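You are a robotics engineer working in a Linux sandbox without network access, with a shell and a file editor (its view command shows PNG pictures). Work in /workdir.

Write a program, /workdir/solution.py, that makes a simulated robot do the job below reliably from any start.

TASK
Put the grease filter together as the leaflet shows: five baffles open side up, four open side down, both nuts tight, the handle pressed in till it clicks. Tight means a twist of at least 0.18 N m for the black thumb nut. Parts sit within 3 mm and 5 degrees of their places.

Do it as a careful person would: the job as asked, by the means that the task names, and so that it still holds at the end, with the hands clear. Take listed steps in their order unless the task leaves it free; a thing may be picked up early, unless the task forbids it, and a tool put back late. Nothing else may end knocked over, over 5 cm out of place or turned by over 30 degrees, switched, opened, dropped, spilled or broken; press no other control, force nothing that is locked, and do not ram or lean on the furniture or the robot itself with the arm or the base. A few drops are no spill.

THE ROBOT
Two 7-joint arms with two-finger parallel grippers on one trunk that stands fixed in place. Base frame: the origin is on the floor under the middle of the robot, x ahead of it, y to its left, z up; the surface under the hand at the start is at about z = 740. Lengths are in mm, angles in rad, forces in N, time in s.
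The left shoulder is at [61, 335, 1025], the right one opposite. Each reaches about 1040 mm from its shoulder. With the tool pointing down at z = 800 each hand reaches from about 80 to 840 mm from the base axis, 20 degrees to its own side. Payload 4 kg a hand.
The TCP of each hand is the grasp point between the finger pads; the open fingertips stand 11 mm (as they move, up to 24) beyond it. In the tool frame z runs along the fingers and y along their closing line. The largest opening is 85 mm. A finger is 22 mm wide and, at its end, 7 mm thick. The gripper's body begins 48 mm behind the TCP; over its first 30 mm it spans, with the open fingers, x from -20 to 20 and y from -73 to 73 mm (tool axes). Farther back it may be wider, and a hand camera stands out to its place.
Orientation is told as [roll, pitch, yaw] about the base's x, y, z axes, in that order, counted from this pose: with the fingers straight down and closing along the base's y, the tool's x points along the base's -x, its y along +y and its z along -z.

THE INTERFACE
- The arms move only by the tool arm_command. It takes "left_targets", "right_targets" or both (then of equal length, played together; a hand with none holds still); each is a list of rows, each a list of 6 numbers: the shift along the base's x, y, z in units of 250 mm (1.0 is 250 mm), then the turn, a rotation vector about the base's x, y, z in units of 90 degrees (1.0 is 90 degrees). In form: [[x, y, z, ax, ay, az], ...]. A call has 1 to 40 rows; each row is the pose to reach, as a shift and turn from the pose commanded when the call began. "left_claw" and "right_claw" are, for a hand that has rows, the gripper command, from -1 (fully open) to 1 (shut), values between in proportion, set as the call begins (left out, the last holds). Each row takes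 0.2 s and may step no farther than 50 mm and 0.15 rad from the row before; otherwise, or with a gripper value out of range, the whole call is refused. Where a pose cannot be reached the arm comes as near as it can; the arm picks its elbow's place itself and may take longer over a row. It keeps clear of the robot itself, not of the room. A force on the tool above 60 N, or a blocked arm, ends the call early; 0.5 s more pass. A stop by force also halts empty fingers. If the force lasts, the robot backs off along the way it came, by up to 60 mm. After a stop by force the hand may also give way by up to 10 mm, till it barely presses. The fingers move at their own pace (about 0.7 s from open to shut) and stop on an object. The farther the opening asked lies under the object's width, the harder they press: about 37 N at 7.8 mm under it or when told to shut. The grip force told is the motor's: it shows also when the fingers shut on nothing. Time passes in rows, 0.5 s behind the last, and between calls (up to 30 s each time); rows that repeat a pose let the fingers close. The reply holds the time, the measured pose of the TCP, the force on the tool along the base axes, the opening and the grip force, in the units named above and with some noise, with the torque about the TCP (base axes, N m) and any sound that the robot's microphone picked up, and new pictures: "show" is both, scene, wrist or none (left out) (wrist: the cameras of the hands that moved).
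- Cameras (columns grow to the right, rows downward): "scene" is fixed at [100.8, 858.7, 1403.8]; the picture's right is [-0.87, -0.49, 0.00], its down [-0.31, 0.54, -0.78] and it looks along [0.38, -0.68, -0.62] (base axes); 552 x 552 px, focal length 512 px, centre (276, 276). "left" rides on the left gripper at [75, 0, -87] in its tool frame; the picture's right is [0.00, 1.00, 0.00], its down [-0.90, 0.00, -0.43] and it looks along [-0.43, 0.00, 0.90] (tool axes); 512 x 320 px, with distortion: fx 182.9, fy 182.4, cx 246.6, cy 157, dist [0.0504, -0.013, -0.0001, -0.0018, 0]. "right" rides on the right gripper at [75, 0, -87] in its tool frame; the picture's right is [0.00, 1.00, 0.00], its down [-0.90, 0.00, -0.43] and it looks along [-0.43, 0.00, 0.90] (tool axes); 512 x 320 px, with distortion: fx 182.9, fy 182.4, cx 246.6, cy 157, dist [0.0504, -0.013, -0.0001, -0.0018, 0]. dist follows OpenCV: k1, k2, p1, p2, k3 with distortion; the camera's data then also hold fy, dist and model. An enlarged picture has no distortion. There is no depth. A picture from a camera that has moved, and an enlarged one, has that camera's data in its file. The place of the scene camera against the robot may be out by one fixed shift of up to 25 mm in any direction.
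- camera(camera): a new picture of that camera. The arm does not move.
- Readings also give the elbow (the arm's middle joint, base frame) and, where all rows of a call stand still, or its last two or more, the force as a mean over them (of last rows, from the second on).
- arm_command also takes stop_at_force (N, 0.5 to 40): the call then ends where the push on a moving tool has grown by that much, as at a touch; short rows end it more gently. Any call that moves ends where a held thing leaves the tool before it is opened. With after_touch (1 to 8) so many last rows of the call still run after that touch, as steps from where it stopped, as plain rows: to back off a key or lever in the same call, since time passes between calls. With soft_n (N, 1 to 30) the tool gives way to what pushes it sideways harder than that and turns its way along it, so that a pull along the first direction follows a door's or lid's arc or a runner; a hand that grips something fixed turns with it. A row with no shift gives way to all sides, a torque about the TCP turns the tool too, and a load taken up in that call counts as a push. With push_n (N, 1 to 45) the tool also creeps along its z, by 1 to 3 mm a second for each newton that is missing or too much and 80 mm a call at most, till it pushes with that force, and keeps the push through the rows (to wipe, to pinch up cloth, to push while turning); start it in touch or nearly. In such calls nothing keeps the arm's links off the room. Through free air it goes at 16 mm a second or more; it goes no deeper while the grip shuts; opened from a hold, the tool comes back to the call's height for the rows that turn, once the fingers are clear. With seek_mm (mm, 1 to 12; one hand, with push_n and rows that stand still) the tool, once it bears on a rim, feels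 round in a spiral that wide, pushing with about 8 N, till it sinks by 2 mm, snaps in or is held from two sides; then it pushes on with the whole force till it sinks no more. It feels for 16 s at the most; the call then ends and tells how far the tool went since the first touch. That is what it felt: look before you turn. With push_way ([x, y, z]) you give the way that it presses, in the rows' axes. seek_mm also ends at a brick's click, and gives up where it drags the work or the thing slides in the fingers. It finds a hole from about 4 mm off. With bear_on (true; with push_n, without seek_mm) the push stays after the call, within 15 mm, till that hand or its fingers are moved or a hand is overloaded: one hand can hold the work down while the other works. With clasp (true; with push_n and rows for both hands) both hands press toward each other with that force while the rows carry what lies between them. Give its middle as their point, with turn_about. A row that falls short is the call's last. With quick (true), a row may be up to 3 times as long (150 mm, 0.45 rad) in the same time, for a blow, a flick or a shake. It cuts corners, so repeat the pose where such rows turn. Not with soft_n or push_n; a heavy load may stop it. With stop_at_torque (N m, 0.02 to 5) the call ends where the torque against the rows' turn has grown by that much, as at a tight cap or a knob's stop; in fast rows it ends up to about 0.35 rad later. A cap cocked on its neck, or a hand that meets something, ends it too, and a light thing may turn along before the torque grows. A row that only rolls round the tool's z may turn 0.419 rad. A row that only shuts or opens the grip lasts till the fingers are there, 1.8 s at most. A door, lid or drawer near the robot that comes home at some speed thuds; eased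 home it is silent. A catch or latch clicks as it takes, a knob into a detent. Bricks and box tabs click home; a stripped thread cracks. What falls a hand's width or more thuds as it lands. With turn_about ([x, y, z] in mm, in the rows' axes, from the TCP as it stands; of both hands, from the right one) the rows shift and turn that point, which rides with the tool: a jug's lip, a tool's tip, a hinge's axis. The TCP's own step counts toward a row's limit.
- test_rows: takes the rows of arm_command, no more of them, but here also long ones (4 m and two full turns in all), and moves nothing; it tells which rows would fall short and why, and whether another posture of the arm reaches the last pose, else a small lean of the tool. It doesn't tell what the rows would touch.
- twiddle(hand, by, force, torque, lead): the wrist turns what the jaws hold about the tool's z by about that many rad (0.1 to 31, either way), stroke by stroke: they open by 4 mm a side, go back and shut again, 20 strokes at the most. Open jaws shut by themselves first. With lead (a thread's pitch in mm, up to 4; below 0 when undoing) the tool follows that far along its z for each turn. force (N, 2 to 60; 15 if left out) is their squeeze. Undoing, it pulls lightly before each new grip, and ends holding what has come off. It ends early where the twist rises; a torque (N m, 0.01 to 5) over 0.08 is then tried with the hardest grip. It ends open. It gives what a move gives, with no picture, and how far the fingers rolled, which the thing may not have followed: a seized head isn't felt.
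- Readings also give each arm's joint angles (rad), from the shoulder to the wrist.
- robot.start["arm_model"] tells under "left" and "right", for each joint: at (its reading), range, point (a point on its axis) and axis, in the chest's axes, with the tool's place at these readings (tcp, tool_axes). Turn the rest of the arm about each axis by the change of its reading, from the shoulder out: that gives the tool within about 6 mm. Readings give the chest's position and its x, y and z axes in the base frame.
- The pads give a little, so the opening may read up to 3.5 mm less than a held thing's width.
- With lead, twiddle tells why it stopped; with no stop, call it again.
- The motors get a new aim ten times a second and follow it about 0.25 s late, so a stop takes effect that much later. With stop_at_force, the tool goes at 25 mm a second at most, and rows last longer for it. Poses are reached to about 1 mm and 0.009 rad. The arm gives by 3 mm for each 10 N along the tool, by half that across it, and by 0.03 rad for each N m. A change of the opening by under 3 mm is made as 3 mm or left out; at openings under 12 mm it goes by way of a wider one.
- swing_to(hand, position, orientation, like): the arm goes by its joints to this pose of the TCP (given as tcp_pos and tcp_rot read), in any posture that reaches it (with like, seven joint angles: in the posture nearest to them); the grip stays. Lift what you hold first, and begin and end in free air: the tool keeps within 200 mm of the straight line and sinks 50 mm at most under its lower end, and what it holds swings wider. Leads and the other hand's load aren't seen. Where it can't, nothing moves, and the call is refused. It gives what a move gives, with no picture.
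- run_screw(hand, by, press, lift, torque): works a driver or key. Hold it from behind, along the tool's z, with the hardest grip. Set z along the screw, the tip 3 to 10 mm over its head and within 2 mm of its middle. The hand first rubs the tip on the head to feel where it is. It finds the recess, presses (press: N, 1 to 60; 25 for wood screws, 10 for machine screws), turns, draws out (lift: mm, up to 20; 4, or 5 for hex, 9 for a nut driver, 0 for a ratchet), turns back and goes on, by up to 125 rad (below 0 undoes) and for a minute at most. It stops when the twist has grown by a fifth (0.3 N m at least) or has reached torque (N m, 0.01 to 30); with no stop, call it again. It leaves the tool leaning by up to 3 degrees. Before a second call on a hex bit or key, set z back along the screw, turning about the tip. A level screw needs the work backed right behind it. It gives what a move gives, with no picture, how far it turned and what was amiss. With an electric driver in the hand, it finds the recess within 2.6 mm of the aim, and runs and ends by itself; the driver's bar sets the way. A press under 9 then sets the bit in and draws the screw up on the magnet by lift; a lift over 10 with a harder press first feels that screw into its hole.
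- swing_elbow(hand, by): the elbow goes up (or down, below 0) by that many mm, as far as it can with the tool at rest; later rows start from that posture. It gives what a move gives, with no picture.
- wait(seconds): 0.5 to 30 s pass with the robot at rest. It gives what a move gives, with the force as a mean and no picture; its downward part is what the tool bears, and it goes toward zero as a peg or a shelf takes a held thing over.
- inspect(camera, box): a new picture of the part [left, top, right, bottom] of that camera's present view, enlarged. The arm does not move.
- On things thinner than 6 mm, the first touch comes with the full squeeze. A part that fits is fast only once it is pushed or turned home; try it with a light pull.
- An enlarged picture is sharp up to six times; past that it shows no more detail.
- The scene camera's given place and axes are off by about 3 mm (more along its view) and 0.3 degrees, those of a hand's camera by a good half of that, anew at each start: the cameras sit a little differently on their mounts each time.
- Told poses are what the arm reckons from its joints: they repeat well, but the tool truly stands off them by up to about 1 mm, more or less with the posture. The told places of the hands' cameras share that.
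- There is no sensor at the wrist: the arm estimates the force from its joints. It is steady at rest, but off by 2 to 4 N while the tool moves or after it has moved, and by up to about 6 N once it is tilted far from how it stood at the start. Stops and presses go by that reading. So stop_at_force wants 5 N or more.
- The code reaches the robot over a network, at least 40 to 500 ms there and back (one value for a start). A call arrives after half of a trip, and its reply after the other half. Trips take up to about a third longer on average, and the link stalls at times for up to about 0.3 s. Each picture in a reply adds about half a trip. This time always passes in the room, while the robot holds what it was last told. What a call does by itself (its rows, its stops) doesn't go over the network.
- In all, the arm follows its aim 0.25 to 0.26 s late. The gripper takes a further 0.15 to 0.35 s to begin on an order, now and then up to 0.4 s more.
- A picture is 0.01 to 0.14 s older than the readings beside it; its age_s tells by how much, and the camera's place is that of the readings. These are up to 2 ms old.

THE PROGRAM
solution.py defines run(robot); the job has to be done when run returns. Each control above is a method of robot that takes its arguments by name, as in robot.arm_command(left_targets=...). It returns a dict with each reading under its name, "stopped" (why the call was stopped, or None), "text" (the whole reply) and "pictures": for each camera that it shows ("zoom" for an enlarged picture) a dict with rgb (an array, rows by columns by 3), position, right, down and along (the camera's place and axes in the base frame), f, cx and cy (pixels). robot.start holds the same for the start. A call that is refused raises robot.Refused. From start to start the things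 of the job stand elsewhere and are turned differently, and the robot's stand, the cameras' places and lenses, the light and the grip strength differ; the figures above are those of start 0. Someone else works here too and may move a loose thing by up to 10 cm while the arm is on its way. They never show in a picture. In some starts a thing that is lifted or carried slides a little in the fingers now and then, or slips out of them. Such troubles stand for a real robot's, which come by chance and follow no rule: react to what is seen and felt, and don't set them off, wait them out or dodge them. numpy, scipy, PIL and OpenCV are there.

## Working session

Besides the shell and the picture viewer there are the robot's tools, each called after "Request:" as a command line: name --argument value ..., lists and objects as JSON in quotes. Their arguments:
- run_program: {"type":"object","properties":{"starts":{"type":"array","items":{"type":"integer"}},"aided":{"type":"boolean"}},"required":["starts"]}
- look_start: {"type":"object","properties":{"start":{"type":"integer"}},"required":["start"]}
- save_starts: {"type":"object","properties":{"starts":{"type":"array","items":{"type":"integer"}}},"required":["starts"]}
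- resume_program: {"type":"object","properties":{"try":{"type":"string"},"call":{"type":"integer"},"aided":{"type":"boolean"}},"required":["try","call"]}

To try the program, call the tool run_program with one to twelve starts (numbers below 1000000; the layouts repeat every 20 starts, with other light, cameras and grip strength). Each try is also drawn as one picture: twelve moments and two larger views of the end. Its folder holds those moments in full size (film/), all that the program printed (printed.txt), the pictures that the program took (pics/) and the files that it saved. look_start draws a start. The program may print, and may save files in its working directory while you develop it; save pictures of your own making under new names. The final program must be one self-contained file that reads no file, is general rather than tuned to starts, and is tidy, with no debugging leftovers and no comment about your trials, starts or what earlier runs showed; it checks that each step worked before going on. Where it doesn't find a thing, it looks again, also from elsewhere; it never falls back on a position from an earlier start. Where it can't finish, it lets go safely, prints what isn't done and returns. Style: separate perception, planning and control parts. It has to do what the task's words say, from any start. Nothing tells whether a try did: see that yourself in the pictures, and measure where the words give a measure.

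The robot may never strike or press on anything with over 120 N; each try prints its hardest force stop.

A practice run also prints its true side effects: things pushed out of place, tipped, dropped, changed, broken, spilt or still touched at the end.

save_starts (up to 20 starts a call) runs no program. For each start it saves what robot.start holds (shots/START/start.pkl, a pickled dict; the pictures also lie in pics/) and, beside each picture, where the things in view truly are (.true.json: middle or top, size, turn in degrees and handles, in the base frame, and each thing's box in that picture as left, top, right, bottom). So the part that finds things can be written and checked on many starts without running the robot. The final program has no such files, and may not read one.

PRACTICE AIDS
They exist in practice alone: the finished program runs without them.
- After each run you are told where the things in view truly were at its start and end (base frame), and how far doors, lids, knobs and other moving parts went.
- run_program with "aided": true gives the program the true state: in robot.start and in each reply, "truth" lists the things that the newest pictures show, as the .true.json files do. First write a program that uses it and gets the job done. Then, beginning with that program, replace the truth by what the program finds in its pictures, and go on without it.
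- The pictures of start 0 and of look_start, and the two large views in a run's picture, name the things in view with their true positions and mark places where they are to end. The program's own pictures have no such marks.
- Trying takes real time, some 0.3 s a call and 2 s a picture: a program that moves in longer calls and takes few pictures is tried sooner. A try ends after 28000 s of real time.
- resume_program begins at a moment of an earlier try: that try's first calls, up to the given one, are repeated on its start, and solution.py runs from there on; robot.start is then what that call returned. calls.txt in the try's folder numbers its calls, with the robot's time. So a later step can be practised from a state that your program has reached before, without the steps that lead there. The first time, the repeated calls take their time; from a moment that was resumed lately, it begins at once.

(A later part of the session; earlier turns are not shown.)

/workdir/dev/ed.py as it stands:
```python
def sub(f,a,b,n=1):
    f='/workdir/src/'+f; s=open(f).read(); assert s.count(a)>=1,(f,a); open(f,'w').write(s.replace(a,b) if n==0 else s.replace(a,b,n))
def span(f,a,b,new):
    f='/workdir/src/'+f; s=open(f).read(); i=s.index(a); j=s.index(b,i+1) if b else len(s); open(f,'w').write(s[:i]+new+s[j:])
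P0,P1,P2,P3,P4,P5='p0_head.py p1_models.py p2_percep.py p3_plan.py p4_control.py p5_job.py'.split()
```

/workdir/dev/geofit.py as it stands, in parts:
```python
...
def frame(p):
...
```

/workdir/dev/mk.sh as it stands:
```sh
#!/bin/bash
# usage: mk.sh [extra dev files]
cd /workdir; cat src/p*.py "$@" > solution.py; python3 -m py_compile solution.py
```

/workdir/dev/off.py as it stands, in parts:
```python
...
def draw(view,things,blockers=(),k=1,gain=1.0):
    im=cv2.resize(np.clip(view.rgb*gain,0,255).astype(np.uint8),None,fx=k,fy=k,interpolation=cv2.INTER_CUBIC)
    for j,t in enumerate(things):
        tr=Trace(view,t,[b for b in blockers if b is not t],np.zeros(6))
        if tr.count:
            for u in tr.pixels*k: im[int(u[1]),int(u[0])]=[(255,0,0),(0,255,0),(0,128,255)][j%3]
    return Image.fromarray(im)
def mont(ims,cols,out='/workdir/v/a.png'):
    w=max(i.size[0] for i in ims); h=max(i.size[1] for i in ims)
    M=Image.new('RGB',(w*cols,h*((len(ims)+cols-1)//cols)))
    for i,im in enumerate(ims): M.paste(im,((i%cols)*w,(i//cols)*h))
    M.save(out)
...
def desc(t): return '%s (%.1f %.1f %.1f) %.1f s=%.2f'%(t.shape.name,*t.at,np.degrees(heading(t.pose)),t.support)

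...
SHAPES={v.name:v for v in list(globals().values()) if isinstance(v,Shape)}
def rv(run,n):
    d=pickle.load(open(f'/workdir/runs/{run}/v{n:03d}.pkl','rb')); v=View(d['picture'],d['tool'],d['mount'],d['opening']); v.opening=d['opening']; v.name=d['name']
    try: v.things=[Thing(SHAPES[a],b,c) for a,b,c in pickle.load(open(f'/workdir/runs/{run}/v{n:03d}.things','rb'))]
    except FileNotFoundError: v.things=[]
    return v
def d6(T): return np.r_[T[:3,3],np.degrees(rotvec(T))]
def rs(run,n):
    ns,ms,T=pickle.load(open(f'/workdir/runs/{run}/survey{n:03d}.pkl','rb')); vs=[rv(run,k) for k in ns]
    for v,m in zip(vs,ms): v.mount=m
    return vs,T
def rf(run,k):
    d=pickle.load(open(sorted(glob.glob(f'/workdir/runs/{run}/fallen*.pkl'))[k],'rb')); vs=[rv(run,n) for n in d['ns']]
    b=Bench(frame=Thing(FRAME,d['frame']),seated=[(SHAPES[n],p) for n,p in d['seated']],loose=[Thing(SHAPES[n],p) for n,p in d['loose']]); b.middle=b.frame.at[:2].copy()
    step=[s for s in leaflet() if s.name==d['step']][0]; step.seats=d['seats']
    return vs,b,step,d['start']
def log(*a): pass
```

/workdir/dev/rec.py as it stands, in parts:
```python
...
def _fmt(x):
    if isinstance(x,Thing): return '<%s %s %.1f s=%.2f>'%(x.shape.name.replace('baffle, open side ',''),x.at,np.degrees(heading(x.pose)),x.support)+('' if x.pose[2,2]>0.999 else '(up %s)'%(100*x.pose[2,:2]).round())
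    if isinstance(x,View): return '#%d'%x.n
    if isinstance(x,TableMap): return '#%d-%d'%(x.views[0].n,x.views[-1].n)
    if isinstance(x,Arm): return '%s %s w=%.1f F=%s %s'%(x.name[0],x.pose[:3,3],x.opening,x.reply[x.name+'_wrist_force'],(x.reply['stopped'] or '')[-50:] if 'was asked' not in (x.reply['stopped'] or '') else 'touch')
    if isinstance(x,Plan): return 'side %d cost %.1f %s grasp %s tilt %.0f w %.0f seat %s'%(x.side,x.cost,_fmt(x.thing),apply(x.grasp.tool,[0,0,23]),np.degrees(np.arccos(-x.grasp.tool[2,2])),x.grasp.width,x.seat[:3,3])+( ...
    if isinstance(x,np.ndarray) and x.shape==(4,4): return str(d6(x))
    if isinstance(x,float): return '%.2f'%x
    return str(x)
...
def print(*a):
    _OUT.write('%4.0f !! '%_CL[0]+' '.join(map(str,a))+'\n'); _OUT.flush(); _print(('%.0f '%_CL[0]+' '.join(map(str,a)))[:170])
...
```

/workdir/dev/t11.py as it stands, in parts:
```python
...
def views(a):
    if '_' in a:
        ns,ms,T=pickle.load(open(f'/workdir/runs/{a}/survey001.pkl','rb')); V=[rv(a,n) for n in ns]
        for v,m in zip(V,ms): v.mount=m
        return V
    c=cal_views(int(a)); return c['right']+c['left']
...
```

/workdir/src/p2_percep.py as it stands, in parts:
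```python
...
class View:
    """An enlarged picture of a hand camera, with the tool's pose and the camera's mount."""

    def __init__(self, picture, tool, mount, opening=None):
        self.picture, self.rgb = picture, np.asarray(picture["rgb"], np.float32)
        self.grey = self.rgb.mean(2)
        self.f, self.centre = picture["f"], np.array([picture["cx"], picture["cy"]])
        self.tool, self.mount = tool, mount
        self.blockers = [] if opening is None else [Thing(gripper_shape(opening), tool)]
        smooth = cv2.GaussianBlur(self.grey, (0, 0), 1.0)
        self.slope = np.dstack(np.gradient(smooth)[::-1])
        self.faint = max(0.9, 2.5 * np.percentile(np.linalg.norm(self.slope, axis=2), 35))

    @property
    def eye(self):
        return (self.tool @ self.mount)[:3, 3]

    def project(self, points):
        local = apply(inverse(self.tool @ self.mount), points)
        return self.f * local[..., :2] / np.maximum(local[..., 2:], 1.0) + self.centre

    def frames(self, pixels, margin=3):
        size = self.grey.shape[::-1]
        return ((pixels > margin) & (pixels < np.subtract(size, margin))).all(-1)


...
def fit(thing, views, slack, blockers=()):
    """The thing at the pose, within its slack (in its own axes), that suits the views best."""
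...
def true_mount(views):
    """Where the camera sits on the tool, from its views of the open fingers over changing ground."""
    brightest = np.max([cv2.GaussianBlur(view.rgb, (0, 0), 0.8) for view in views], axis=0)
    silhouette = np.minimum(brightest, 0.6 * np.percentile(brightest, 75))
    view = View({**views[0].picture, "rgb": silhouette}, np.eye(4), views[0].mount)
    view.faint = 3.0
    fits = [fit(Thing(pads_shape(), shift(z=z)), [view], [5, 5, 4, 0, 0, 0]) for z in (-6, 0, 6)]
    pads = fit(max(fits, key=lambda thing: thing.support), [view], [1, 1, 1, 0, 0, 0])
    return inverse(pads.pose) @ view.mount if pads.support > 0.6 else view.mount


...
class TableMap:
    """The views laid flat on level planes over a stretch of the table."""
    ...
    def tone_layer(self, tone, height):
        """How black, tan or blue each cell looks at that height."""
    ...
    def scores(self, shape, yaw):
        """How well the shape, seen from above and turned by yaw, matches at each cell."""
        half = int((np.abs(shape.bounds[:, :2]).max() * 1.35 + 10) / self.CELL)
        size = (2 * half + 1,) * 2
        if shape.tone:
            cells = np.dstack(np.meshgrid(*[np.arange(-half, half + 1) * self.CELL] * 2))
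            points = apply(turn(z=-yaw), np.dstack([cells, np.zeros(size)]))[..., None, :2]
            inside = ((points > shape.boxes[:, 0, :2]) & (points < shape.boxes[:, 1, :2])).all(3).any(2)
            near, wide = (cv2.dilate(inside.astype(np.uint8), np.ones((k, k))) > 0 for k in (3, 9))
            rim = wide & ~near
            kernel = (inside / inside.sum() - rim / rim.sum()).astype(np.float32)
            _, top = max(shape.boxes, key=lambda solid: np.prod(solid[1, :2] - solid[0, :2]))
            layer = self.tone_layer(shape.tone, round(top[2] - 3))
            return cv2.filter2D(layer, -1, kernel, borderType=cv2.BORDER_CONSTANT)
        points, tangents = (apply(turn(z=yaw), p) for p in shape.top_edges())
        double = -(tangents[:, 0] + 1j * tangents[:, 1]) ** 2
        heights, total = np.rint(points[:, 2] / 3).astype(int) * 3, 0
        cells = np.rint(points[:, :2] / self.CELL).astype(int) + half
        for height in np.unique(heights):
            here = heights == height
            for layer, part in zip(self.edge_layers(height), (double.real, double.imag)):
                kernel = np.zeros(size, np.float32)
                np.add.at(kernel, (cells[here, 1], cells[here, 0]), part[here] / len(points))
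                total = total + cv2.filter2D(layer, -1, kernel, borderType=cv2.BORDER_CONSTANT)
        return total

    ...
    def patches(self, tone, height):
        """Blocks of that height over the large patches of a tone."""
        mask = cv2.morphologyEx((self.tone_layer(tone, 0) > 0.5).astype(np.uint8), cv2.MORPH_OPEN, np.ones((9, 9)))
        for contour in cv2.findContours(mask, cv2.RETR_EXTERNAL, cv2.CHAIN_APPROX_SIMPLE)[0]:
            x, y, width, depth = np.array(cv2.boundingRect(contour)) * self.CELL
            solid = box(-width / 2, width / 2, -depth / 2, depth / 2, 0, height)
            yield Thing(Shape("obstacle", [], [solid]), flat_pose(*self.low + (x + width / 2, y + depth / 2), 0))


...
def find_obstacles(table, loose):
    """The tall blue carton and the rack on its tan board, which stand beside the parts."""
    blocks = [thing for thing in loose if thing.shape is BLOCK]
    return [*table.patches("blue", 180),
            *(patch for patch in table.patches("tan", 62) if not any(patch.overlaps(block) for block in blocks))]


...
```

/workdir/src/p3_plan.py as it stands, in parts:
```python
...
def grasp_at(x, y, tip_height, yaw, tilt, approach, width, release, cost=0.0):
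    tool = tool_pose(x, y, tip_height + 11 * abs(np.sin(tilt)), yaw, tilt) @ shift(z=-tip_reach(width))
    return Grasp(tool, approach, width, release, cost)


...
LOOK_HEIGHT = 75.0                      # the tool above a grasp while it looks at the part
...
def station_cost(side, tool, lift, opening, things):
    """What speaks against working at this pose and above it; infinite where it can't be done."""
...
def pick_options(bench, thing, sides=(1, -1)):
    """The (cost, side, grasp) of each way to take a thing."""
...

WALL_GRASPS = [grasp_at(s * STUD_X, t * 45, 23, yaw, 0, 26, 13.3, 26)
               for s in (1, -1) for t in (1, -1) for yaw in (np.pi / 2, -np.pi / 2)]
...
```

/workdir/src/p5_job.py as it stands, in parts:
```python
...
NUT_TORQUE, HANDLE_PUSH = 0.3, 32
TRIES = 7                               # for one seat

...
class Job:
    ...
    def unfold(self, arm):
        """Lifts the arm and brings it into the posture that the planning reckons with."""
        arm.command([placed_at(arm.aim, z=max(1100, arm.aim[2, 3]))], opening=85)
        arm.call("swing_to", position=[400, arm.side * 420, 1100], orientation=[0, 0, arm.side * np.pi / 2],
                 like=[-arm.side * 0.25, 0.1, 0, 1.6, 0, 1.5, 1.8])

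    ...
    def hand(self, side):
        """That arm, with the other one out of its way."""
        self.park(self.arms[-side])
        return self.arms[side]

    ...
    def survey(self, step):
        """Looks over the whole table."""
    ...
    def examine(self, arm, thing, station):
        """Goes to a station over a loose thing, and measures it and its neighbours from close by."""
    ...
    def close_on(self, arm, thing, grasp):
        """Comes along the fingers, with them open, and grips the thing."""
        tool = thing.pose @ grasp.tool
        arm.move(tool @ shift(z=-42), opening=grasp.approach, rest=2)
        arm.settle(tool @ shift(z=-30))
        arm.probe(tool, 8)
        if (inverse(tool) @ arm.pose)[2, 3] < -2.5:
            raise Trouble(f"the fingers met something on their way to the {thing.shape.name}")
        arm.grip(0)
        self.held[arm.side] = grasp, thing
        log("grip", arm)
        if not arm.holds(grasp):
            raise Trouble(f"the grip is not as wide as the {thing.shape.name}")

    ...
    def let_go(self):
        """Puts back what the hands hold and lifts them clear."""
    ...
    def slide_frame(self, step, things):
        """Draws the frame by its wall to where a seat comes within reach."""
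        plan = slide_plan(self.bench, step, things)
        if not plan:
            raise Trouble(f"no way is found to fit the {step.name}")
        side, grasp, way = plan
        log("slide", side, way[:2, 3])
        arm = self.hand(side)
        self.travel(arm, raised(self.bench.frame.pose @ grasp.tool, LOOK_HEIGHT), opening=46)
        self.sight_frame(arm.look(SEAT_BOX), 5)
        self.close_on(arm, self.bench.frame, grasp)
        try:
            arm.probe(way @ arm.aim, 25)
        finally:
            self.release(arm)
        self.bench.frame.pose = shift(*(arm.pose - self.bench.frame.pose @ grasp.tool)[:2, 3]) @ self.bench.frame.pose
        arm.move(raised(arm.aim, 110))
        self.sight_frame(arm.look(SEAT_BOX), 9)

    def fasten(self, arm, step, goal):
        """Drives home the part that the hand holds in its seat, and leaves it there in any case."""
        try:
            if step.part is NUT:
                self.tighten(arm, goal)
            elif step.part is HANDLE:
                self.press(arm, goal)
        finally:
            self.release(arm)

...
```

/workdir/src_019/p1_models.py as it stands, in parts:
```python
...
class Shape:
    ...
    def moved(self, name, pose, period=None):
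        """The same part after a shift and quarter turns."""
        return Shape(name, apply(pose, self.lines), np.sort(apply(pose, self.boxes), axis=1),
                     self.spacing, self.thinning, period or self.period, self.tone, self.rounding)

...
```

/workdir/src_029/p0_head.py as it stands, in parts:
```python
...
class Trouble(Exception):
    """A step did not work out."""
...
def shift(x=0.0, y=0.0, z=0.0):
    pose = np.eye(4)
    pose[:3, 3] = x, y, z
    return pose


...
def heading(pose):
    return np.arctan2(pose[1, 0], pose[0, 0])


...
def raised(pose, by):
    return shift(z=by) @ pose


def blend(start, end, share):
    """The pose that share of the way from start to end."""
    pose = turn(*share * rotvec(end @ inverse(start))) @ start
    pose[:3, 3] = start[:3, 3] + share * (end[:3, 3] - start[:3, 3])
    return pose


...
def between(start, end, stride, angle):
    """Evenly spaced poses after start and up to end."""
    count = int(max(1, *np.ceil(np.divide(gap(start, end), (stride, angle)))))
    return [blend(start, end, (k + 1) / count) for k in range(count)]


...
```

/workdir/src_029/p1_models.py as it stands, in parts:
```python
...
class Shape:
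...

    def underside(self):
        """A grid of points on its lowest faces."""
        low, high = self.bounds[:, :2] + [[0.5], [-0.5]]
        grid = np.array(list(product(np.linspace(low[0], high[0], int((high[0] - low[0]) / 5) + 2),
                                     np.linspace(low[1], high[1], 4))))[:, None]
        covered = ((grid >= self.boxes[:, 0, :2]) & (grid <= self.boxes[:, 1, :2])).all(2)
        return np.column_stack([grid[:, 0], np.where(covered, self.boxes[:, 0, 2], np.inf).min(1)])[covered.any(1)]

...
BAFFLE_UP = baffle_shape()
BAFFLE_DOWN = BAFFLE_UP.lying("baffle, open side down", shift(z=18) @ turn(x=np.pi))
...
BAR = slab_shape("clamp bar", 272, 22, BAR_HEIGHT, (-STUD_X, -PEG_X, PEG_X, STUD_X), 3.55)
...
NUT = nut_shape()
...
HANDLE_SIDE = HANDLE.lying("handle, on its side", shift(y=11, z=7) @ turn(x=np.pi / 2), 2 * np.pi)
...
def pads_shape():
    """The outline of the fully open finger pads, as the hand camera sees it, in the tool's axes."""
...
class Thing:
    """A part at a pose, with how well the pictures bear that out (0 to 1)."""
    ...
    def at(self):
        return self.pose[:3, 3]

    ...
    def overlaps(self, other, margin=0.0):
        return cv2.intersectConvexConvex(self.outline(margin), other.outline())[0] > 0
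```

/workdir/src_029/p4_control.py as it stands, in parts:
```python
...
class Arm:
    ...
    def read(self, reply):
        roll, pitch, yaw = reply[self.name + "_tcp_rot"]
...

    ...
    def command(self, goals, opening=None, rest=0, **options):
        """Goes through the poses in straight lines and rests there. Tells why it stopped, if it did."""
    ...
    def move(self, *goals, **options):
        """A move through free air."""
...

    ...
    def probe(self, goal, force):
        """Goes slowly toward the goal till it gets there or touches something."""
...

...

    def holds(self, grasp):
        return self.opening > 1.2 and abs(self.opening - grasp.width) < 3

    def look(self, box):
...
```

View /workdir/v/a.png

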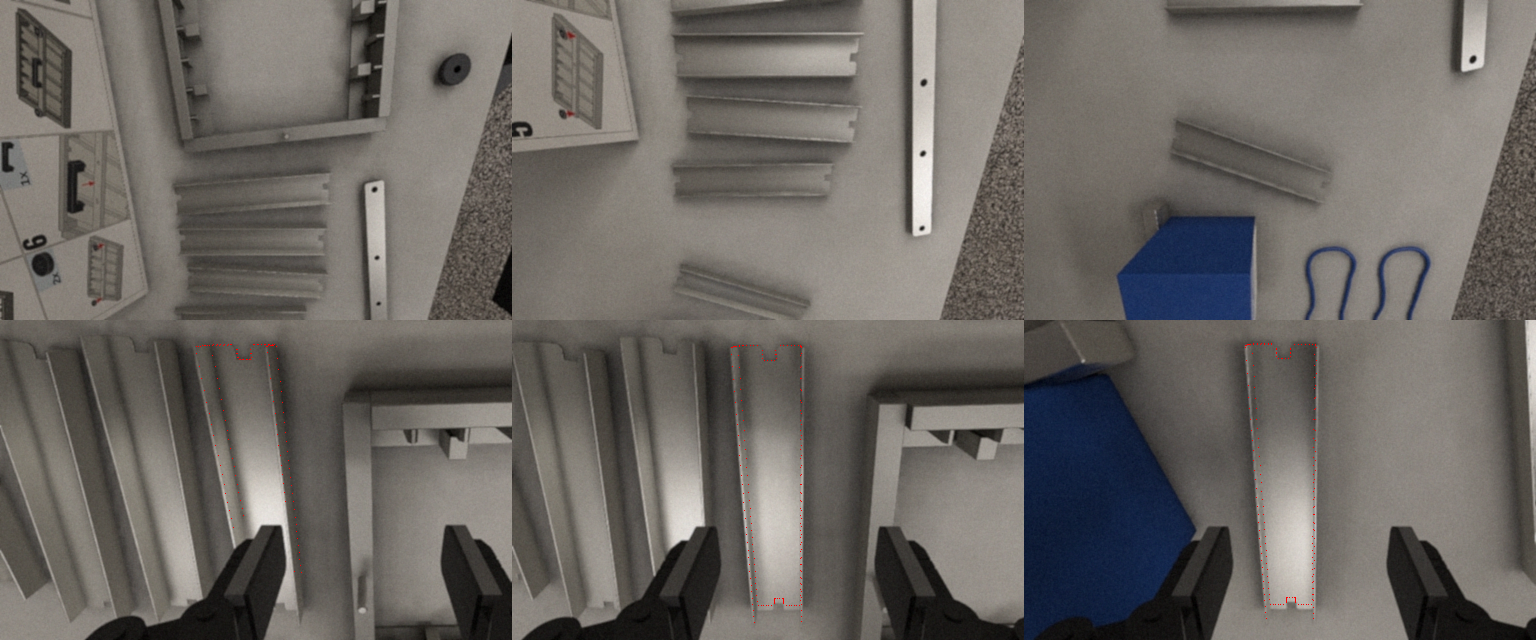

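```bash
cd /workdir && cat > /tmp/t20.py <<'EOF'
exec(open('/workdir/dev/off.py').read())
import os
def cal(views):
    brightest = np.max([cv2.GaussianBlur(view.rgb, (0, 0), 0.8) for view in views], axis=0)
    silhouette = np.minimum(brightest, 0.6 * np.percentile(brightest, 75))
    view = View({**views[0].picture, "rgb": silhouette}, np.eye(4), views[0].mount)
    view.faint = 3.0
    fits = [fit(Thing(pads_shape(), shift(z=z)), [view], [5, 5, 4, 0, 0, 0]) for z in (-6, 0, 6)]
    pads = fit(max(fits, key=lambda thing: thing.support), [view], [1, 1, 1, 0, 0, 0])
    return view,pads,fits
ims=[]
for ns in ((18,20,22,24),(40,42,44,46),(62,64,66,68),(6,8,10,12)):
    vs=[rv('030_start48',n) for n in ns]
    if ns[0]==40: vs=[rv('030_start48',n) for n in (40,42,44,46)]
    v,p,fs=cal(vs); print(ns,[round(x.f) for x in vs],desc(p),[desc(f) for f in fs]); ims.append(draw(v,[p],k=1,gain=2))
mont(ims,2)
for d in sorted(glob.glob('/workdir/runs/030_start*')):
    r=os.path.basename(d); o=[]
    for ns in ((6,8,10,12),(18,20,22,24)):
        v,p,fs=cal([rv(r,n) for n in ns]); o.append('%s %.2f'%(p.at.round(1),p.support))
    print(r,o)
EOF
python3 /tmp/t20.py
```

```text
(18, 20, 22, 24) [432, 432, 432, 432] pads (0.5 -1.1 -5.3) 0.0 s=0.59 ['pads (0.5 -1.1 -5.3) 0.0 s=0.59', 'pads (0.5 -1.1 -5.3) 0.0 s=0.58', 'pads (0.5 -1.1 6.0) 0.0 s=0.00']
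(40, 42, 44, 46) [432, 432, 432, 432] pads (0.5 -1.1 -5.3) 0.0 s=0.60 ['pads (0.5 -1.1 -5.3) 0.0 s=0.60', 'pads (0.5 -1.1 -5.3) 0.0 s=0.60', 'pads (0.5 -1.1 6.0) 0.0 s=0.00']
(62, 64, 66, 68) [432, 432, 432, 432] pads (0.4 -1.1 -5.3) 0.0 s=0.61 ['pads (0.4 -1.1 -5.3) 0.0 s=0.61', 'pads (0.5 -1.1 -5.3) 0.0 s=0.61', 'pads (0.5 -1.1 6.0) 0.0 s=0.00']
(6, 8, 10, 12) [432, 432, 432, 432] pads (0.2 0.6 1.0) 0.0 s=0.78 ['pads (0.4 0.7 0.6) 0.0 s=0.61', 'pads (0.3 0.7 0.9) 0.0 s=0.73', 'pads (0.2 0.6 1.1) 0.0 s=0.78']
030_start44 ['[ 2.1  2.2 -0. ] 0.84', '[ 4.7 -1.7 -6.4] 0.76']
030_start48 ['[0.2 0.6 1. ] 0.78', '[ 0.5 -1.1 -5.3] 0.59']
030_start50 ['[ 0.4 -0.9  2.7] 0.85', '[ 1.  -0.5 -0.1] 0.80']
030_start51 ['[ 0.8  3.2 -1.7] 0.76', '[ 0.7  1.  -0.3] 0.66']
030_start52 ['[ 1.6  0.8 -0.3] 0.81', '[ 0.  -1.2 -0.5] 0.70']
030_start53 ['[-0.5 -1.3  1.6] 0.70', '[-0.1  1.6 -1.1] 0.79']
030_start54 ['[-1.3  0.7 -0.4] 0.86', '[ 0.4  1.4 -3.3] 0.76']
030_start55 ['[ 2.5  1.8 -1.8] 0.84', '[ 1.6  0.5 -0.9] 0.71']
030_start56 ['[ 1.1 -0.6 -4.9] 0.89', '[ 1.1  1.3 -0.5] 0.73']
030_start57 ['[ 1.6 -0.8 -2.1] 0.76', '[ 0.7 -0.5  0.2] 0.70']
030_start58 ['[-0.5 -1.7  2.7] 0.81', '[-3.3 -1.3 -2. ] 0.63']
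030_start59 ['[ 0.7 -0.4 -0.1] 0.80', '[-0.9 -0.6 -3.7] 0.61']
```

View /workdir/v/a.png

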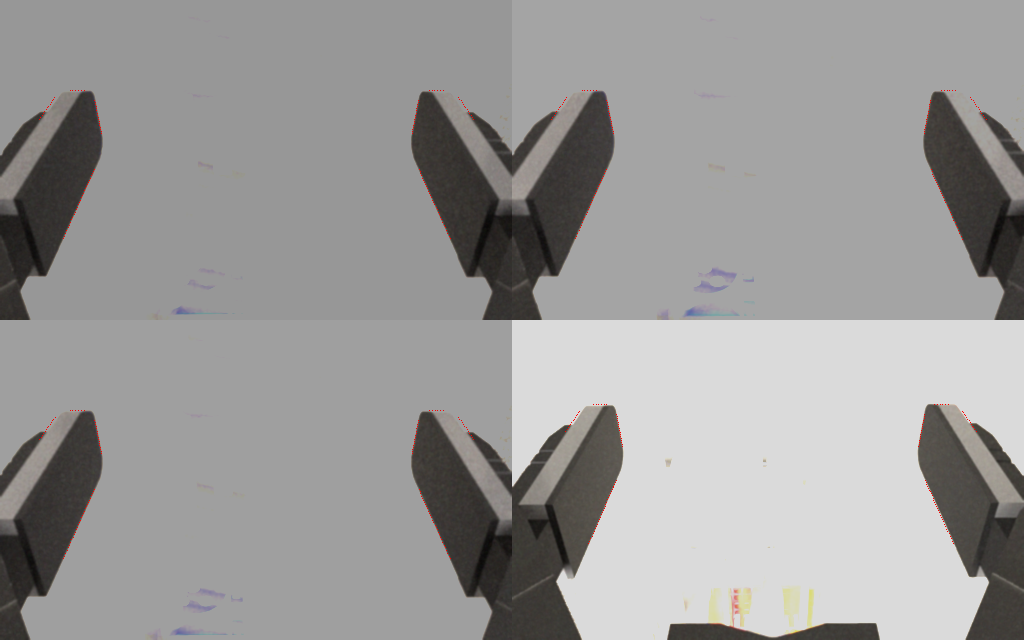

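```bash
cd /workdir && cat > /tmp/t21.py <<'EOF'
exec(open('/workdir/dev/off.py').read())
import os
def cal(views,c):
    brightest = np.max([cv2.GaussianBlur(view.rgb, (0, 0), 0.8) for view in views], axis=0)
    silhouette = np.minimum(brightest, c * np.percentile(brightest, 75))
    view = View({**views[0].picture, "rgb": silhouette}, np.eye(4), views[0].mount)
    view.faint = 3.0
    fits = [fit(Thing(pads_shape(), shift(z=z)), [view], [5, 5, 4, 0, 0, 0]) for z in (-6, 0, 6)]
    return fit(max(fits, key=lambda thing: thing.support), [view], [1, 1, 1, 0, 0, 0])
for d in sorted(glob.glob('/workdir/runs/030_start*')+glob.glob('/workdir/runs/029_start*')):
    r=os.path.basename(d)
    for ns in ((6,8,10,12),(18,20,22,24)):
        vs=[rv(r,n) for n in ns]; P=[cal(vs,c) for c in (0.6,0.7,0.8)]
        print(r,P[0].at.round(1),'%.2f'%P[0].support,*['%s %.2f'%((p.at-P[0].at).round(1),p.support) for p in P[1:]])
EOF
python3 /tmp/t21.py; grep -v "~" runs/030_start59/log.txt | grep -v -E "obstacle|  frame #|^     <(nut|handle|clamp)" | sed -n '/^ 6[0-9][0-9] grip/,/^13[0-9][0-9] grip/p' | cut -c1-230
```

```text
029_start45 [-3.1  0.   5.6] 0.82 [-0.1 -0.   0.1] 0.89 [-0.2 -0.   0.2] 0.94
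029_start45 [ 1.2 -0.4 -0.8] 0.75 [-0.   0.   0.1] 0.81 [-0.2  0.   0.3] 0.89
029_start46 [-1.6 -1.3  2.4] 0.81 [-0.1  0.   0.1] 0.87 [-0.2  0.   0.3] 0.92
029_start46 [-0.1 -0.8 -1.3] 0.67 [-0.1 -0.   0.1] 0.81 [-0.2 -0.   0.2] 0.90
029_start47 [ 0.1 -0.6 -1.7] 0.81 [-0.   0.   0.1] 0.85 [-0.1  0.   0.2] 0.89
029_start47 [-0.7 -0.1  2.1] 0.71 [-0.   0.   0.1] 0.82 [-0.2  0.   0.3] 0.89
029_start49 [ 0.   1.2 -2.9] 0.75 [-0.2 -0.   0.2] 0.83 [-0.3 -0.   0.3] 0.87
029_start49 [-0.3  1.   2.3] 0.79 [-0.1  0.   0.1] 0.90 [-0.2  0.   0.2] 0.95
030_start44 [ 2.1  2.2 -0. ] 0.84 [-0.1 -0.   0.2] 0.89 [-0.1  0.   0.3] 0.91
030_start44 [ 4.7 -1.7 -6.4] 0.76 [-0.1 -0.   0.1] 0.83 [-0.1  0.   0.2] 0.90
030_start48 [0.2 0.6 1. ] 0.78 [-0.1  0.   0.2] 0.81 [-0.2  0.   0.3] 0.86
030_start48 [ 0.5 -1.1 -5.3] 0.59 [-0.2  0.   0.1] 0.71 [-0.3  0.   0.2] 0.82
030_start50 [ 0.4 -0.9  2.7] 0.85 [-0.   0.   0.1] 0.87 [-0.1  0.   0.3] 0.91
030_start50 [ 1.  -0.5 -0.1] 0.80 [-0.1  0.   0.1] 0.92 [-0.1  0.   0.2] 0.95
030_start51 [ 0.8  3.2 -1.7] 0.76 [-0.1  0.   0.1] 0.86 [-0.2  0.   0.2] 0.91
030_start51 [ 0.7  1.  -0.3] 0.66 [-0.1  0.   0.1] 0.80 [-0.2  0.   0.2] 0.89
030_start52 [ 1.6  0.8 -0.3] 0.81 [-0.1 -0.   0.1] 0.86 [-0.2 -0.   0.3] 0.89
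030_start52 [ 0.  -1.2 -0.5] 0.70 [-0.1 -0.   0.2] 0.84 [-0.2  0.   0.2] 0.87
030_start53 [-0.5 -1.3  1.6] 0.70 [-0.1  0.   0.1] 0.77 [-0.2 -0.   0.3] 0.84
030_start53 [-0.1  1.6 -1.1] 0.79 [-0.   0.   0.1] 0.88 [-0.1  0.1  0.2] 0.89
030_start54 [-1.3  0.7 -0.4] 0.86 [-0.1 -0.   0.1] 0.90 [-0.1 -0.   0.2] 0.94
030_start54 [ 0.4  1.4 -3.3] 0.76 [-0.1  0.   0.1] 0.82 [-0.1  0.   0.2] 0.93
030_start55 [ 2.5  1.8 -1.8] 0.84 [-0.1  0.   0.1] 0.88 [-0.1  0.   0.3] 0.91
030_start55 [ 1.6  0.5 -0.9] 0.71 [-0.1  0.   0.1] 0.85 [-0.2  0.   0.2] 0.91
030_start56 [ 1.1 -0.6 -4.9] 0.89 [-0.1 -0.   0.1] 0.95 [-0.1 -0.   0.2] 0.98
030_start56 [ 1.1  1.3 -0.5] 0.73 [-0.1 -0.   0.1] 0.85 [-0.2 -0.   0.3] 0.90
030_start57 [ 1.6 -0.8 -2.1] 0.76 [-0.  -0.   0.1] 0.81 [-0.1 -0.   0.2] 0.87
030_start57 [ 0.7 -0.5  0.2] 0.70 [-0.1  0.   0.1] 0.83 [-0.2  0.   0.2] 0.92
030_start58 [-0.5 -1.7  2.7] 0.81 [-0.1 -0.   0.1] 0.87 [-0.2 -0.   0.3] 0.92
030_start58 [-3.3 -1.3 -2. ] 0.63 [-0.1 -0.   0.1] 0.71 [-0.3 -0.   0.2] 0.87
030_start59 [ 0.7 -0.4 -0.1] 0.80 [0.1 0.1 0.1] 0.79 [0.  0.1 0.2] 0.82
030_start59 [-0.9 -0.6 -3.7] 0.61 [-0.2 -0.   0.1] 0.74 [-0.4 -0.   0.3] 0.86
 600 grip l [ 564.8 -120.4  769.9] w=36.0 F=[2.0, -2.0, 0.1] 
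 601 lifted #98 <down [ 539.7 -123.1  818. ] 4.9 s=0.80>
 605 hold #99 <down [550.1 161.3 817.6] -4.2 s=0.84> [-0.3  0.  -0.1 -0.   0.1  0.1]
 605 frame #99 <frame [545.4  86.1 739.2] 85.7 s=0.85> [ 0.4 -0.1]
 608 hold #100 <down [551.7 161.  784.9] -4.2 s=0.85> [ 0.2  0.  -0.1  0.   0.1  0. ]
 608 frame #100 <frame [545.3  85.8 739.6] 85.8 s=0.82> [-0.2 -0.4]
 629 lowered l [575.7 158.8 782. ] w=36.0 F=[-0.1, 0.0, 3.1]  [ 0.1 -0.2 -0.1  0.2 -0.4 -0.1]
 634 frame #101 <frame [545.1  86.2 739.2] 85.8 s=0.85> [-0.1  0.5]
 634 confirm #101 <down [551.1 160.9 752.3] -4.1 s=0.92> [ 0.5 -0.1  0.   0.   0.   0.1]
 634 plan side -1 cost 4.9 <down [ 529.4 -188.1  740. ] 0.2 s=0.86> grasp [25.   0.   6.3] tilt 0 w 36 seat [-75.    0.   12.3]
 648 examine #102 #103 <down [ 528.3 -189.1  740. ] 0.4 s=0.91> [-1.1 -1.   0.   0.   0.   0.2]
 656 grip r [ 552.8 -188.8  769.7] w=36.0 F=[-1.0, 0.6, 0.6] 
 657 lifted #104 <down [ 528.2 -189.1  818.7] 0.3 s=0.85>
 660 !! Setback with the baffles, open side down: the right arm stopped: stopped in row 6 (right hand): the held thing left the tool; the commanded pose is now the measured one
 762 searched <down [523.6 -27.5 817.8] -3.0 s=1.00> #121 #122 #123 #124
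 762 strays <up [530.7  84.7 769. ] 176.2 s=0.51>(up [8. 1.]) <down [541.8  76.3 773.7] 176.7 s=0.50>(up [ 9. 37.]) <baffle, on its side [ 586.6 -594.3  740. ] 90.2 s=0.54>
 762 survey
     #105-120
     <frame [546.1  84.9 740. ] 85.6 s=0.59>
     <down [ 617.1 -253.4  740. ] 176.9 s=0.86>
     <down [ 557.5 -346.8  740. ] 18.4 s=0.83>
     <down [527.3 -65.8 740. ] 175.5 s=0.49>
 762 plan side -1 cost 5.2 <down [ 617.1 -253.4  740. ] 176.9 s=0.86> grasp [-25.    0.    6.3] tilt 0 w 36 seat [-75.    0.   12.3]
 781 examine #125 #126 <down [ 618.8 -253.4  740. ] 176.7 s=0.93> [-1.7 -0.1  0.   0.   0.  -0.2]
 789 grip r [ 643.6 -255.1  769.3] w=36.0 F=[-0.8, -0.1, 1.3] 
 790 lifted #127 <down [ 618.3 -253.2  818.1] 176.7 s=0.86>
 794 hold #128 <down [540.3  10.2 817.7] 175.7 s=0.89> [ 0.1  0.   0.1 -0.  -0.1 -0. ]
 794 frame #128 <frame [544.3  84.7 740.5] 85.9 s=0.83> [-1.8 -0.2]
 797 hold #129 <down [538.9   9.5 786. ] 175.7 s=0.85> [-0.1 -0.   0.2 -0.  -0.  -0. ]
 797 frame #129 <frame [544.   84.6 740.6] 85.9 s=0.75> [-0.3 -0.1]
 819 lowered r [563.6   8.3 781.5] w=36.0 F=[1.5, -3.3, 2.4]  [ 0.  -0.3 -0.1 -0.3 -0.1 -0.1]
 824 frame #130 <frame [543.9  84.8 740.4] 85.6 s=0.86> [-0.1  0.2]
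 824 confirm #130 <down [538.8   9.9 752.3] 176.1 s=0.95> [-0.6  0.1  0.   0.   0.   0.4]
 824 plan side -1 cost 2.9 <down [ 559.8 -347.3  740. ] 18.3 s=0.83> grasp [0.  0.  6.3] tilt 0 w 36 seat [25.   0.  12.3]
 831 examine #131 #132 <down [ 559.5 -346.7  740. ] 18.4 s=0.84> [-0.1  0.7  0.   0.   0.   0.1]
 839 grip r [ 559.3 -346.6  769.2] w=36.0 F=[-1.5, -0.3, 2.2] 
 840 lifted #133 <down [ 559.3 -346.4  817.9] 18.5 s=0.90>
 845 hold #134 <down [545.4 109.4 818. ] -4.5 s=0.84> [-0.2 -0.1  0.1  0.  -0.  -0.1]
 845 frame #134 <frame [544.5  84.2 740.3] 85.6 s=0.87> [ 0.6 -0.6]
 848 hold #135 <down [546.5 109.2 785.6] -4.5 s=0.92> [-0.   0.1  0.3  0.   0.1 -0. ]
 848 frame #135 <frame [544.6  84.6 740.4] 85.7 s=0.88> [0.1 0.4]
 868 lowered r [546.6 109.4 781.3] w=36.0 F=[0.6, -2.8, 3.3]  [-0.1  0.1 -0.1 -0.1 -0.   0.1]
 874 frame #136 <frame [544.6  85.1 740.3] 85.6 s=0.85> [-0.   0.6]
 874 confirm #136 <down [546.9 109.9 752.3] -4.0 s=0.88> [ 0.5 -0.1  0.   0.   0.   0.4]
 874 !! Setback with the baffles, open side down: no way is found to fit the baffles, open side down
 973 searched <down [523.6 -27.5 817.8] -3.0 s=1.00> #153 #154 #155 #156
 973 strays <down [538.9  49.3 775. ] 175.9 s=0.62>(up [4. 3.]) <down [540.6  72.4 774.6] 176.2 s=0.60>(up [5. 0.]) <up [528.   50.3 774.3] 176.0 s=0.54>
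 973 survey
     #137-152
     <frame [545.3  85.7 740. ] 85.6 s=0.61>
     <down [527.6 -65.7 740. ] 175.4 s=0.57>
 973 !! Setback with the baffles, open side down: no way is found to fit the baffles, open side down
1079 searched <down [523.6 -27.5 817.8] -3.0 s=1.00> #173 #174 #175 #176
1079 strays <up [528.2  50.2 773.6] 176.0 s=0.51> <baffle, on its side [ 586.6 -594.9  740. ] 90.1 s=0.56> <down [538.7  49.7 772.5] -3.9 s=0.51>(up [-6.  8.])
1079 survey
     #157-172
     <frame [545.1  85.7 740. ] 85.6 s=0.59>
     <down [527.1 -66.  740. ] 175.2 s=0.51>
1079 !! Setback with the baffles, open side down: no way is found to fit the baffles, open side down
1184 searched <down [523.6 -27.5 817.8] -3.0 s=1.00> #193 #194 #195 #196
1184 strays <down [542.9 102.3 773.3] 177.2 s=0.58>(up [ 6. 21.]) <down [538.6  49.2 773.7] -4.4 s=0.58>(up [-8. -1.]) <up [539.5  49.3 774.1] 175.9 s=0.54>(up [ 4. -2.])
1184 survey
     #177-192
     <frame [545.   85.5 740. ] 85.4 s=0.57>
     <down [542.9 102.3 773.3] 177.2 s=0.58>(up [ 6. 21.])
1184 plan side 1 cost 4.3 <down [542.9 102.3 773.3] 177.2 s=0.58>(up [ 6. 21.]) grasp [0.  0.  9.3] tilt 0 w 36 seat [-25.    0.   12.3]
1206 examine #197 #198 <down [545.3 104.8 772.1] 176.1 s=0.31>(up [ 3. 24.]) [-2.3 -2.8 -0.6  1.4  1.1 -1.4]
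1206 !! Setback with the baffles, open side down: no baffle, open side down is where one was seen
1306 searched <down [523.6 -27.5 817.8] -3.0 s=1.00> #215 #216 #217 #218
1306 strays <down [539.   49.3 775.4] 175.9 s=0.57>(up [5. 2.]) <down [529.2  48.6 774.2] 176.2 s=0.56>(up [1. 9.]) <up [528.3  50.1 774.5] 176.0 s=0.53>
1306 survey
     #199-214
     <frame [545.4  85.8 740. ] 85.4 s=0.55>
     <up [528.8 -68.  740. ] 175.3 s=0.52>
1306 plan side 1 cost 7.8 <up [528.8 -68.  740. ] 175.3 s=0.52> grasp [-45.   16.8   5.5] tilt 0 w 2 seat [-25.    0.   12.3] handover
1329 examine #219 #220 <up [527.5 -66.8 740. ] 175.5 s=0.68> [ 1.4 -1.1  0.   0.   0.   0.2]
1338 grip l [571.6 -87.1 768.9] w=2.3 F=[2.5, -1.5, -0.9] 
```

```bash
cd /workdir && cat > /tmp/e3.py <<'EOF'
exec(open('/workdir/dev/ed.py').read())
sub(P2,'np.minimum(brightest, 0.6 * np.percentile(brightest, 75))','np.minimum(brightest, 0.75 * np.percentile(brightest, 75))')
sub(P2,'if pads.support > 0.6 else','if pads.support > 0.55 else')
sub(P1,'''    def underside(self):''','''    def flat_top(self):
        """The middle of its largest level face."""
        low, high = max(self.boxes, key=lambda solid: np.prod(solid[1, :2] - solid[0, :2]))
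        return np.array([*(low[:2] + high[:2]) / 2, high[2]])

    def underside(self):''')
sub(P2,'''            _, top = max(shape.boxes, key=lambda solid: np.prod(solid[1, :2] - solid[0, :2]))
            layer = self.tone_layer(shape.tone, round(top[2] - 3))
''','''            layer = self.tone_layer(shape.tone, round(shape.flat_top()[2] - 3))
''')
sub(P2,'''        mask = cv2.morphologyEx((self.tone_layer(tone, 0) > 0.5).astype(np.uint8), cv2.MORPH_OPEN, np.ones((9, 9)))
''','''        mask = (self.tone_layer(tone, 0) > 0.5).astype(np.uint8)
        mask = cv2.morphologyEx(mask, cv2.MORPH_OPEN, np.ones((9, 9)))
        mask = cv2.morphologyEx(mask, cv2.MORPH_CLOSE, np.ones((19, 19)))
''')
sub(P3,'''WALL_GRASPS = [''','''def drag_plan(bench, thing):
    """The (side, touch, shift) with which shut fingers on a hemmed-in thing best draw it clear."""
    around = bench.around(thing)
    without = replace(bench, loose=[other for other in bench.loose if other is not thing])
    touches = [grasp_at(*thing.shape.flat_top(), yaw, 0, 0, 0, 0).tool for yaw in np.arange(4) * np.pi / 2]
    options = []
    for length, angle in product((20, 40, 60), np.arange(12) * np.pi / 6):
        way = shift(length * np.cos(angle), length * np.sin(angle))
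        swept = [Thing(thing.shape, blend(thing.pose, way @ thing.pose, share)) for share in (0.3, 0.6, 1)]
        if any(moved.overlaps(other, -1) for moved in swept for other in around):
            continue
        pick = min((cost for cost, _, _ in pick_options(without, swept[-1])), default=np.inf)
        options += [(pick + 0.1 * length + sum(station_cost(side, pose @ touch, LOOK_HEIGHT, 0, around)
                                               for pose in (thing.pose, swept[-1].pose)), side, touch, way)
                    for side in (1, -1) for touch in touches]
    best = min(options, key=lambda option: option[0], default=None)
    return best[1:] if best and best[0] < np.inf else None


WALL_GRASPS = [''')
sub(P5,'''    def fasten(self, arm, step, goal):''','''    def drag_clear(self, thing):
        """Draws a thing that leaves the fingers no room out into the open, if a close look bears that out."""
        plan = drag_plan(self.bench, thing)
        if not plan:
            self.bench.refuted.append(thing)
            raise Trouble(f"the fingers find no room at the {thing.shape.name}")
        side, touch, way = plan
        arm, shape = self.hand(side), thing.shape
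        log("drag", side, thing, way[:2, 3])
        self.examine(arm, thing, raised(thing.pose @ touch, LOOK_HEIGHT))
        if thing.shape is not shape or pick_options(self.bench, thing):
            return
        arm.move(raised(thing.pose @ touch, 20), opening=0, rest=4, stop_at_force=25)
        arm.probe(raised(thing.pose @ touch, -4), 6)
        arm.command(between(arm.aim, way @ arm.aim, 5, 1), push_n=8, push_way=[0, 0, -1])
        arm.move(raised(arm.aim, LOOK_HEIGHT))
        self.surveyed = False

    def fasten(self, arm, step, goal):''')
sub(P5,'''        if not plan:
            return self.slide_frame(step, things)
''','''        if not plan:
            free = any(pick_options(bench, thing) for thing in things)
            return self.slide_frame(step, things) if free else self.drag_clear(things[0])
''')
sub(P5,'''        if not arm.holds(grasp):
            raise Trouble(f"the grip''','''        if arm.empty:
            self.bench.refuted.append(thing)
        if not arm.holds(grasp):
            raise Trouble(f"the grip''')
sub(P4,'''    def holds(self, grasp):
        return self.opening > 1.2 and abs(self.opening - grasp.width) < 3
''','''    @property
    def empty(self):
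        return self.opening < 1.2

    def holds(self, grasp):
        return not self.empty and abs(self.opening - grasp.width) < 3
''')
sub(P5,'TRIES = 7                               # for one seat','TRIES = 10                              # for one seat')
EOF
python3 /tmp/e3.py; sed -i 's/np.degrees(np.arccos(-x.grasp.tool\[2,2\]))/np.degrees(np.arccos(min(1,-x.grasp.tool[2,2])))/' dev/rec.py
cat > /tmp/t22.py <<'EOF'
exec(open('/workdir/dev/off.py').read())
import os
for d in sorted(glob.glob('/workdir/runs/030_start*')):
    r=os.path.basename(d); vs,T=rs(r,1); m=TableMap(vs,(120,-720),(940,860))
    loose=[Thing(SHAPES[n],p) for n,p,s,b in T if n in SHAPES and n!='frame']
    print(r,[(o.at[:2].round().tolist(),(o.shape.bounds[1]*[2,2,1]).round().tolist()) for o in find_obstacles(m,loose)],'was',sum(n=='obstacle' for n,*_ in T))
vs,b,step,start=rf('030_start59',1); t0=time.time()
print([desc(t) for t in b.loose]); p=drag_plan(b,b.loose[0]); print(p[0],d6(p[1]),p[2][:2,3],time.time()-t0)
EOF
python3 /tmp/t22.py
```

```text
030_start44 [([825.0, 760.0], [230.0, 156.0, 180.0]), ([639.0, -599.0], [178.0, 170.0, 62.0])] was 5
030_start48 [([692.0, 762.0], [192.0, 156.0, 180.0]), ([539.0, -600.0], [178.0, 172.0, 62.0])] was 5
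030_start50 [([824.0, 761.0], [232.0, 158.0, 180.0]), ([641.0, -599.0], [178.0, 170.0, 62.0])] was 5
030_start51 [([605.0, 602.0], [182.0, 184.0, 180.0]), ([491.0, -693.0], [174.0, 54.0, 62.0])] was 5
030_start52 [([606.0, 681.0], [184.0, 198.0, 180.0]), ([491.0, -667.0], [174.0, 106.0, 62.0])] was 5
030_start53 [([679.0, 796.0], [170.0, 128.0, 180.0]), ([539.0, -550.0], [178.0, 172.0, 62.0])] was 6
030_start54 [([761.0, 757.0], [218.0, 154.0, 180.0]), ([607.0, -600.0], [146.0, 172.0, 62.0])] was 4
030_start55 [([553.0, 785.0], [110.0, 106.0, 180.0]), ([450.0, -551.0], [140.0, 170.0, 62.0])] was 4
030_start56 [([768.0, 599.0], [196.0, 186.0, 180.0]), ([605.0, -692.0], [146.0, 56.0, 62.0])] was 4
030_start57 [([687.0, 760.0], [190.0, 160.0, 180.0]), ([541.0, -599.0], [178.0, 170.0, 62.0])] was 6
030_start58 [([608.0, 759.0], [184.0, 150.0, 180.0]), ([490.0, -600.0], [172.0, 172.0, 62.0])] was 5
030_start59 [([606.0, 759.0], [184.0, 154.0, 180.0]), ([487.0, -599.0], [174.0, 170.0, 62.0])] was 6
['baffle, open side down (617.1 -253.4 740.0) 176.9 s=1.00', 'nut (432.2 488.1 740.0) 0.0 s=1.00', 'baffle, open side down (557.5 -346.8 740.0) 18.4 s=1.00', 'nut (373.9 127.5 740.0) 0.0 s=1.00', 'handle block (347.6 -251.5 740.0) 89.7 s=1.00', 'clamp bar (335.3 322.5 740.0) 73.4 s=1.00', 'handle, on its side (304.8 31.9 740.0) 100.1 s=1.00', 'baffle, open side down (527.3 -65.8 740.0) 175.5 s=1.00']
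-1 [  0.    0.   42.5   0.  180.    0. ] [20.  0.] 1.0559570789337158
```

```bash
cd /workdir && cat > dev/x_drag.py <<'EOF'

# ---- dev: drag test
_po=pick_options; _force=[None]
def pick_options(bench,thing,sides=(1,-1)):
    return [] if thing is _force[0] else _po(bench,thing,sides)
def _asm(self):
    for side in (-1,1): self.unfold(self.arms[side])
    self.survey(self.steps[0]); b=self.bench
    for shape in (BAFFLE_DOWN,BAFFLE_UP,BAR,NUT,HANDLE_SIDE):
        T=[t for t in b.loose if t.shape is shape]
        if not T: continue
        t=min(T,key=lambda t:np.hypot(*(t.at-b.frame.at)[:2])); _force[0]=t
        try:
            way=drag_plan(b,t)[2]
            self.drag_clear(t)
            arm=min(self.arms.values(),key=lambda a:np.hypot(*(a.pose[:2,3]-t.at[:2])))
            R=arm.robot.camera(camera=arm.name).get('truth',[])
            r=min(R,key=lambda r:np.hypot(*(np.array(r['centre'][:2])-(way@t.pose)[:2,3])))
            print(shape.name,t.at[:2].round(),'way',way[:2,3].round(),'now',r['name'],np.round(r['centre']),r['yaw'],np.degrees(heading(t.pose)).round())
            t.pose=way@t.pose
        except Trouble as e: print('trouble',e); self.let_go()
Job.assemble=_asm
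EOF
dev/mk.sh dev/rec.py dev/x_drag.py
```

```text
(no output)
```

Request:
run_program --starts '[42,45]' --aided true

```text
start 42: the program crashed; ended at 98 s after 57 calls; force stops 0; side effects: none; picture: runs/031_start42/film.png
truly, at the start (base frame, mm): 
truly, at the end (base frame, mm): 
Traceback (most recent call last):
  File "solution.py", line 1843, in run
    _run(robot); _print('real %.0f s, cpu %.0f s, %d pictures'%(time.time()-_T0,time.process_time(),_N[0]))
    ~~~~^^^^^^^
  File "solution.py", line 1799, in run
    part()
    ~~~~^^
  File "solution.py", line 1865, in _asm
    r=min(R,key=lambda r:np.hypot(*(np.array(r['centre'][:2])-(way@t.pose)[:2,3])))
ValueError: min() iterable argument is empty

start 45: the program ran to its end; ended at 175 s after 87 calls; force stops 0; side effects: none; picture: runs/031_start45/film.png
truly, at the start (base frame, mm): 
truly, at the end (base frame, mm): filter frame middle [579.0, -92.0, 768.0], turned -4.0 degrees; steel baffle middle [614.0, 98.0, 749.0], turned -103.0 degrees; steel baffle middle [599.0, 192.0, 749.0], turned -81.0 degrees; steel baffle middle [570.0, 453.0, 749.0], turned -113.0 degrees; steel baffle middle [612.0, 298.0, 749.0], turned -99.0 degrees; steel baffle middle [565.0, 366.0, 749.0], turned -90.0 degrees; steel baffle middle [540.0, -262.0, 749.0], turned -80.0 degrees; steel baffle middle [574.0, -344.0, 749.0], turned -92.0 degrees; steel baffle middle [611.0, -401.0, 749.0], turned -91.0 degrees; steel baffle middle [537.0, -516.0, 749.0], turned -81.0 degrees; clamp bar middle [392.0, 274.0, 746.0], turned -111.0 degrees; black thumb nut middle [424.0, 71.0, 747.0], turned 170.0 degrees; black thumb nut middle [411.0, -145.0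, 747.0], turned -19.0 degrees; black filter handle middle [377.0, -407.0, 765.0], turned -110.0 degrees; handle block middle [377.0, -407.0, 747.0], turned -110.0 degrees; rinse aid box middle [644.0, 585.0, 825.0], turned -90.0 degrees
107 baffle, open side down [ 527. -262.] way [20.  0.] now steel baffle [ 540. -262.  749.] -80.0 10.0
134 baffle, open side up [598. 100.] way [20.  0.] now steel baffle [614.  98. 749.] -103.0 168.0
151 clamp bar [373. 276.] way [20.  0.] now clamp bar [392. 274. 746.] -111.0 66.0
168 nut [ 397. -144.] way [20.  0.] now black thumb nut [ 411. -145.  747.] -19.0 0.0
174 Not done: outer baffles, open side up; inner baffles, open side up; baffles, open side down; clamp bar; thumb nuts; handle
real 183 s, cpu 86 s, 32 pictures
```

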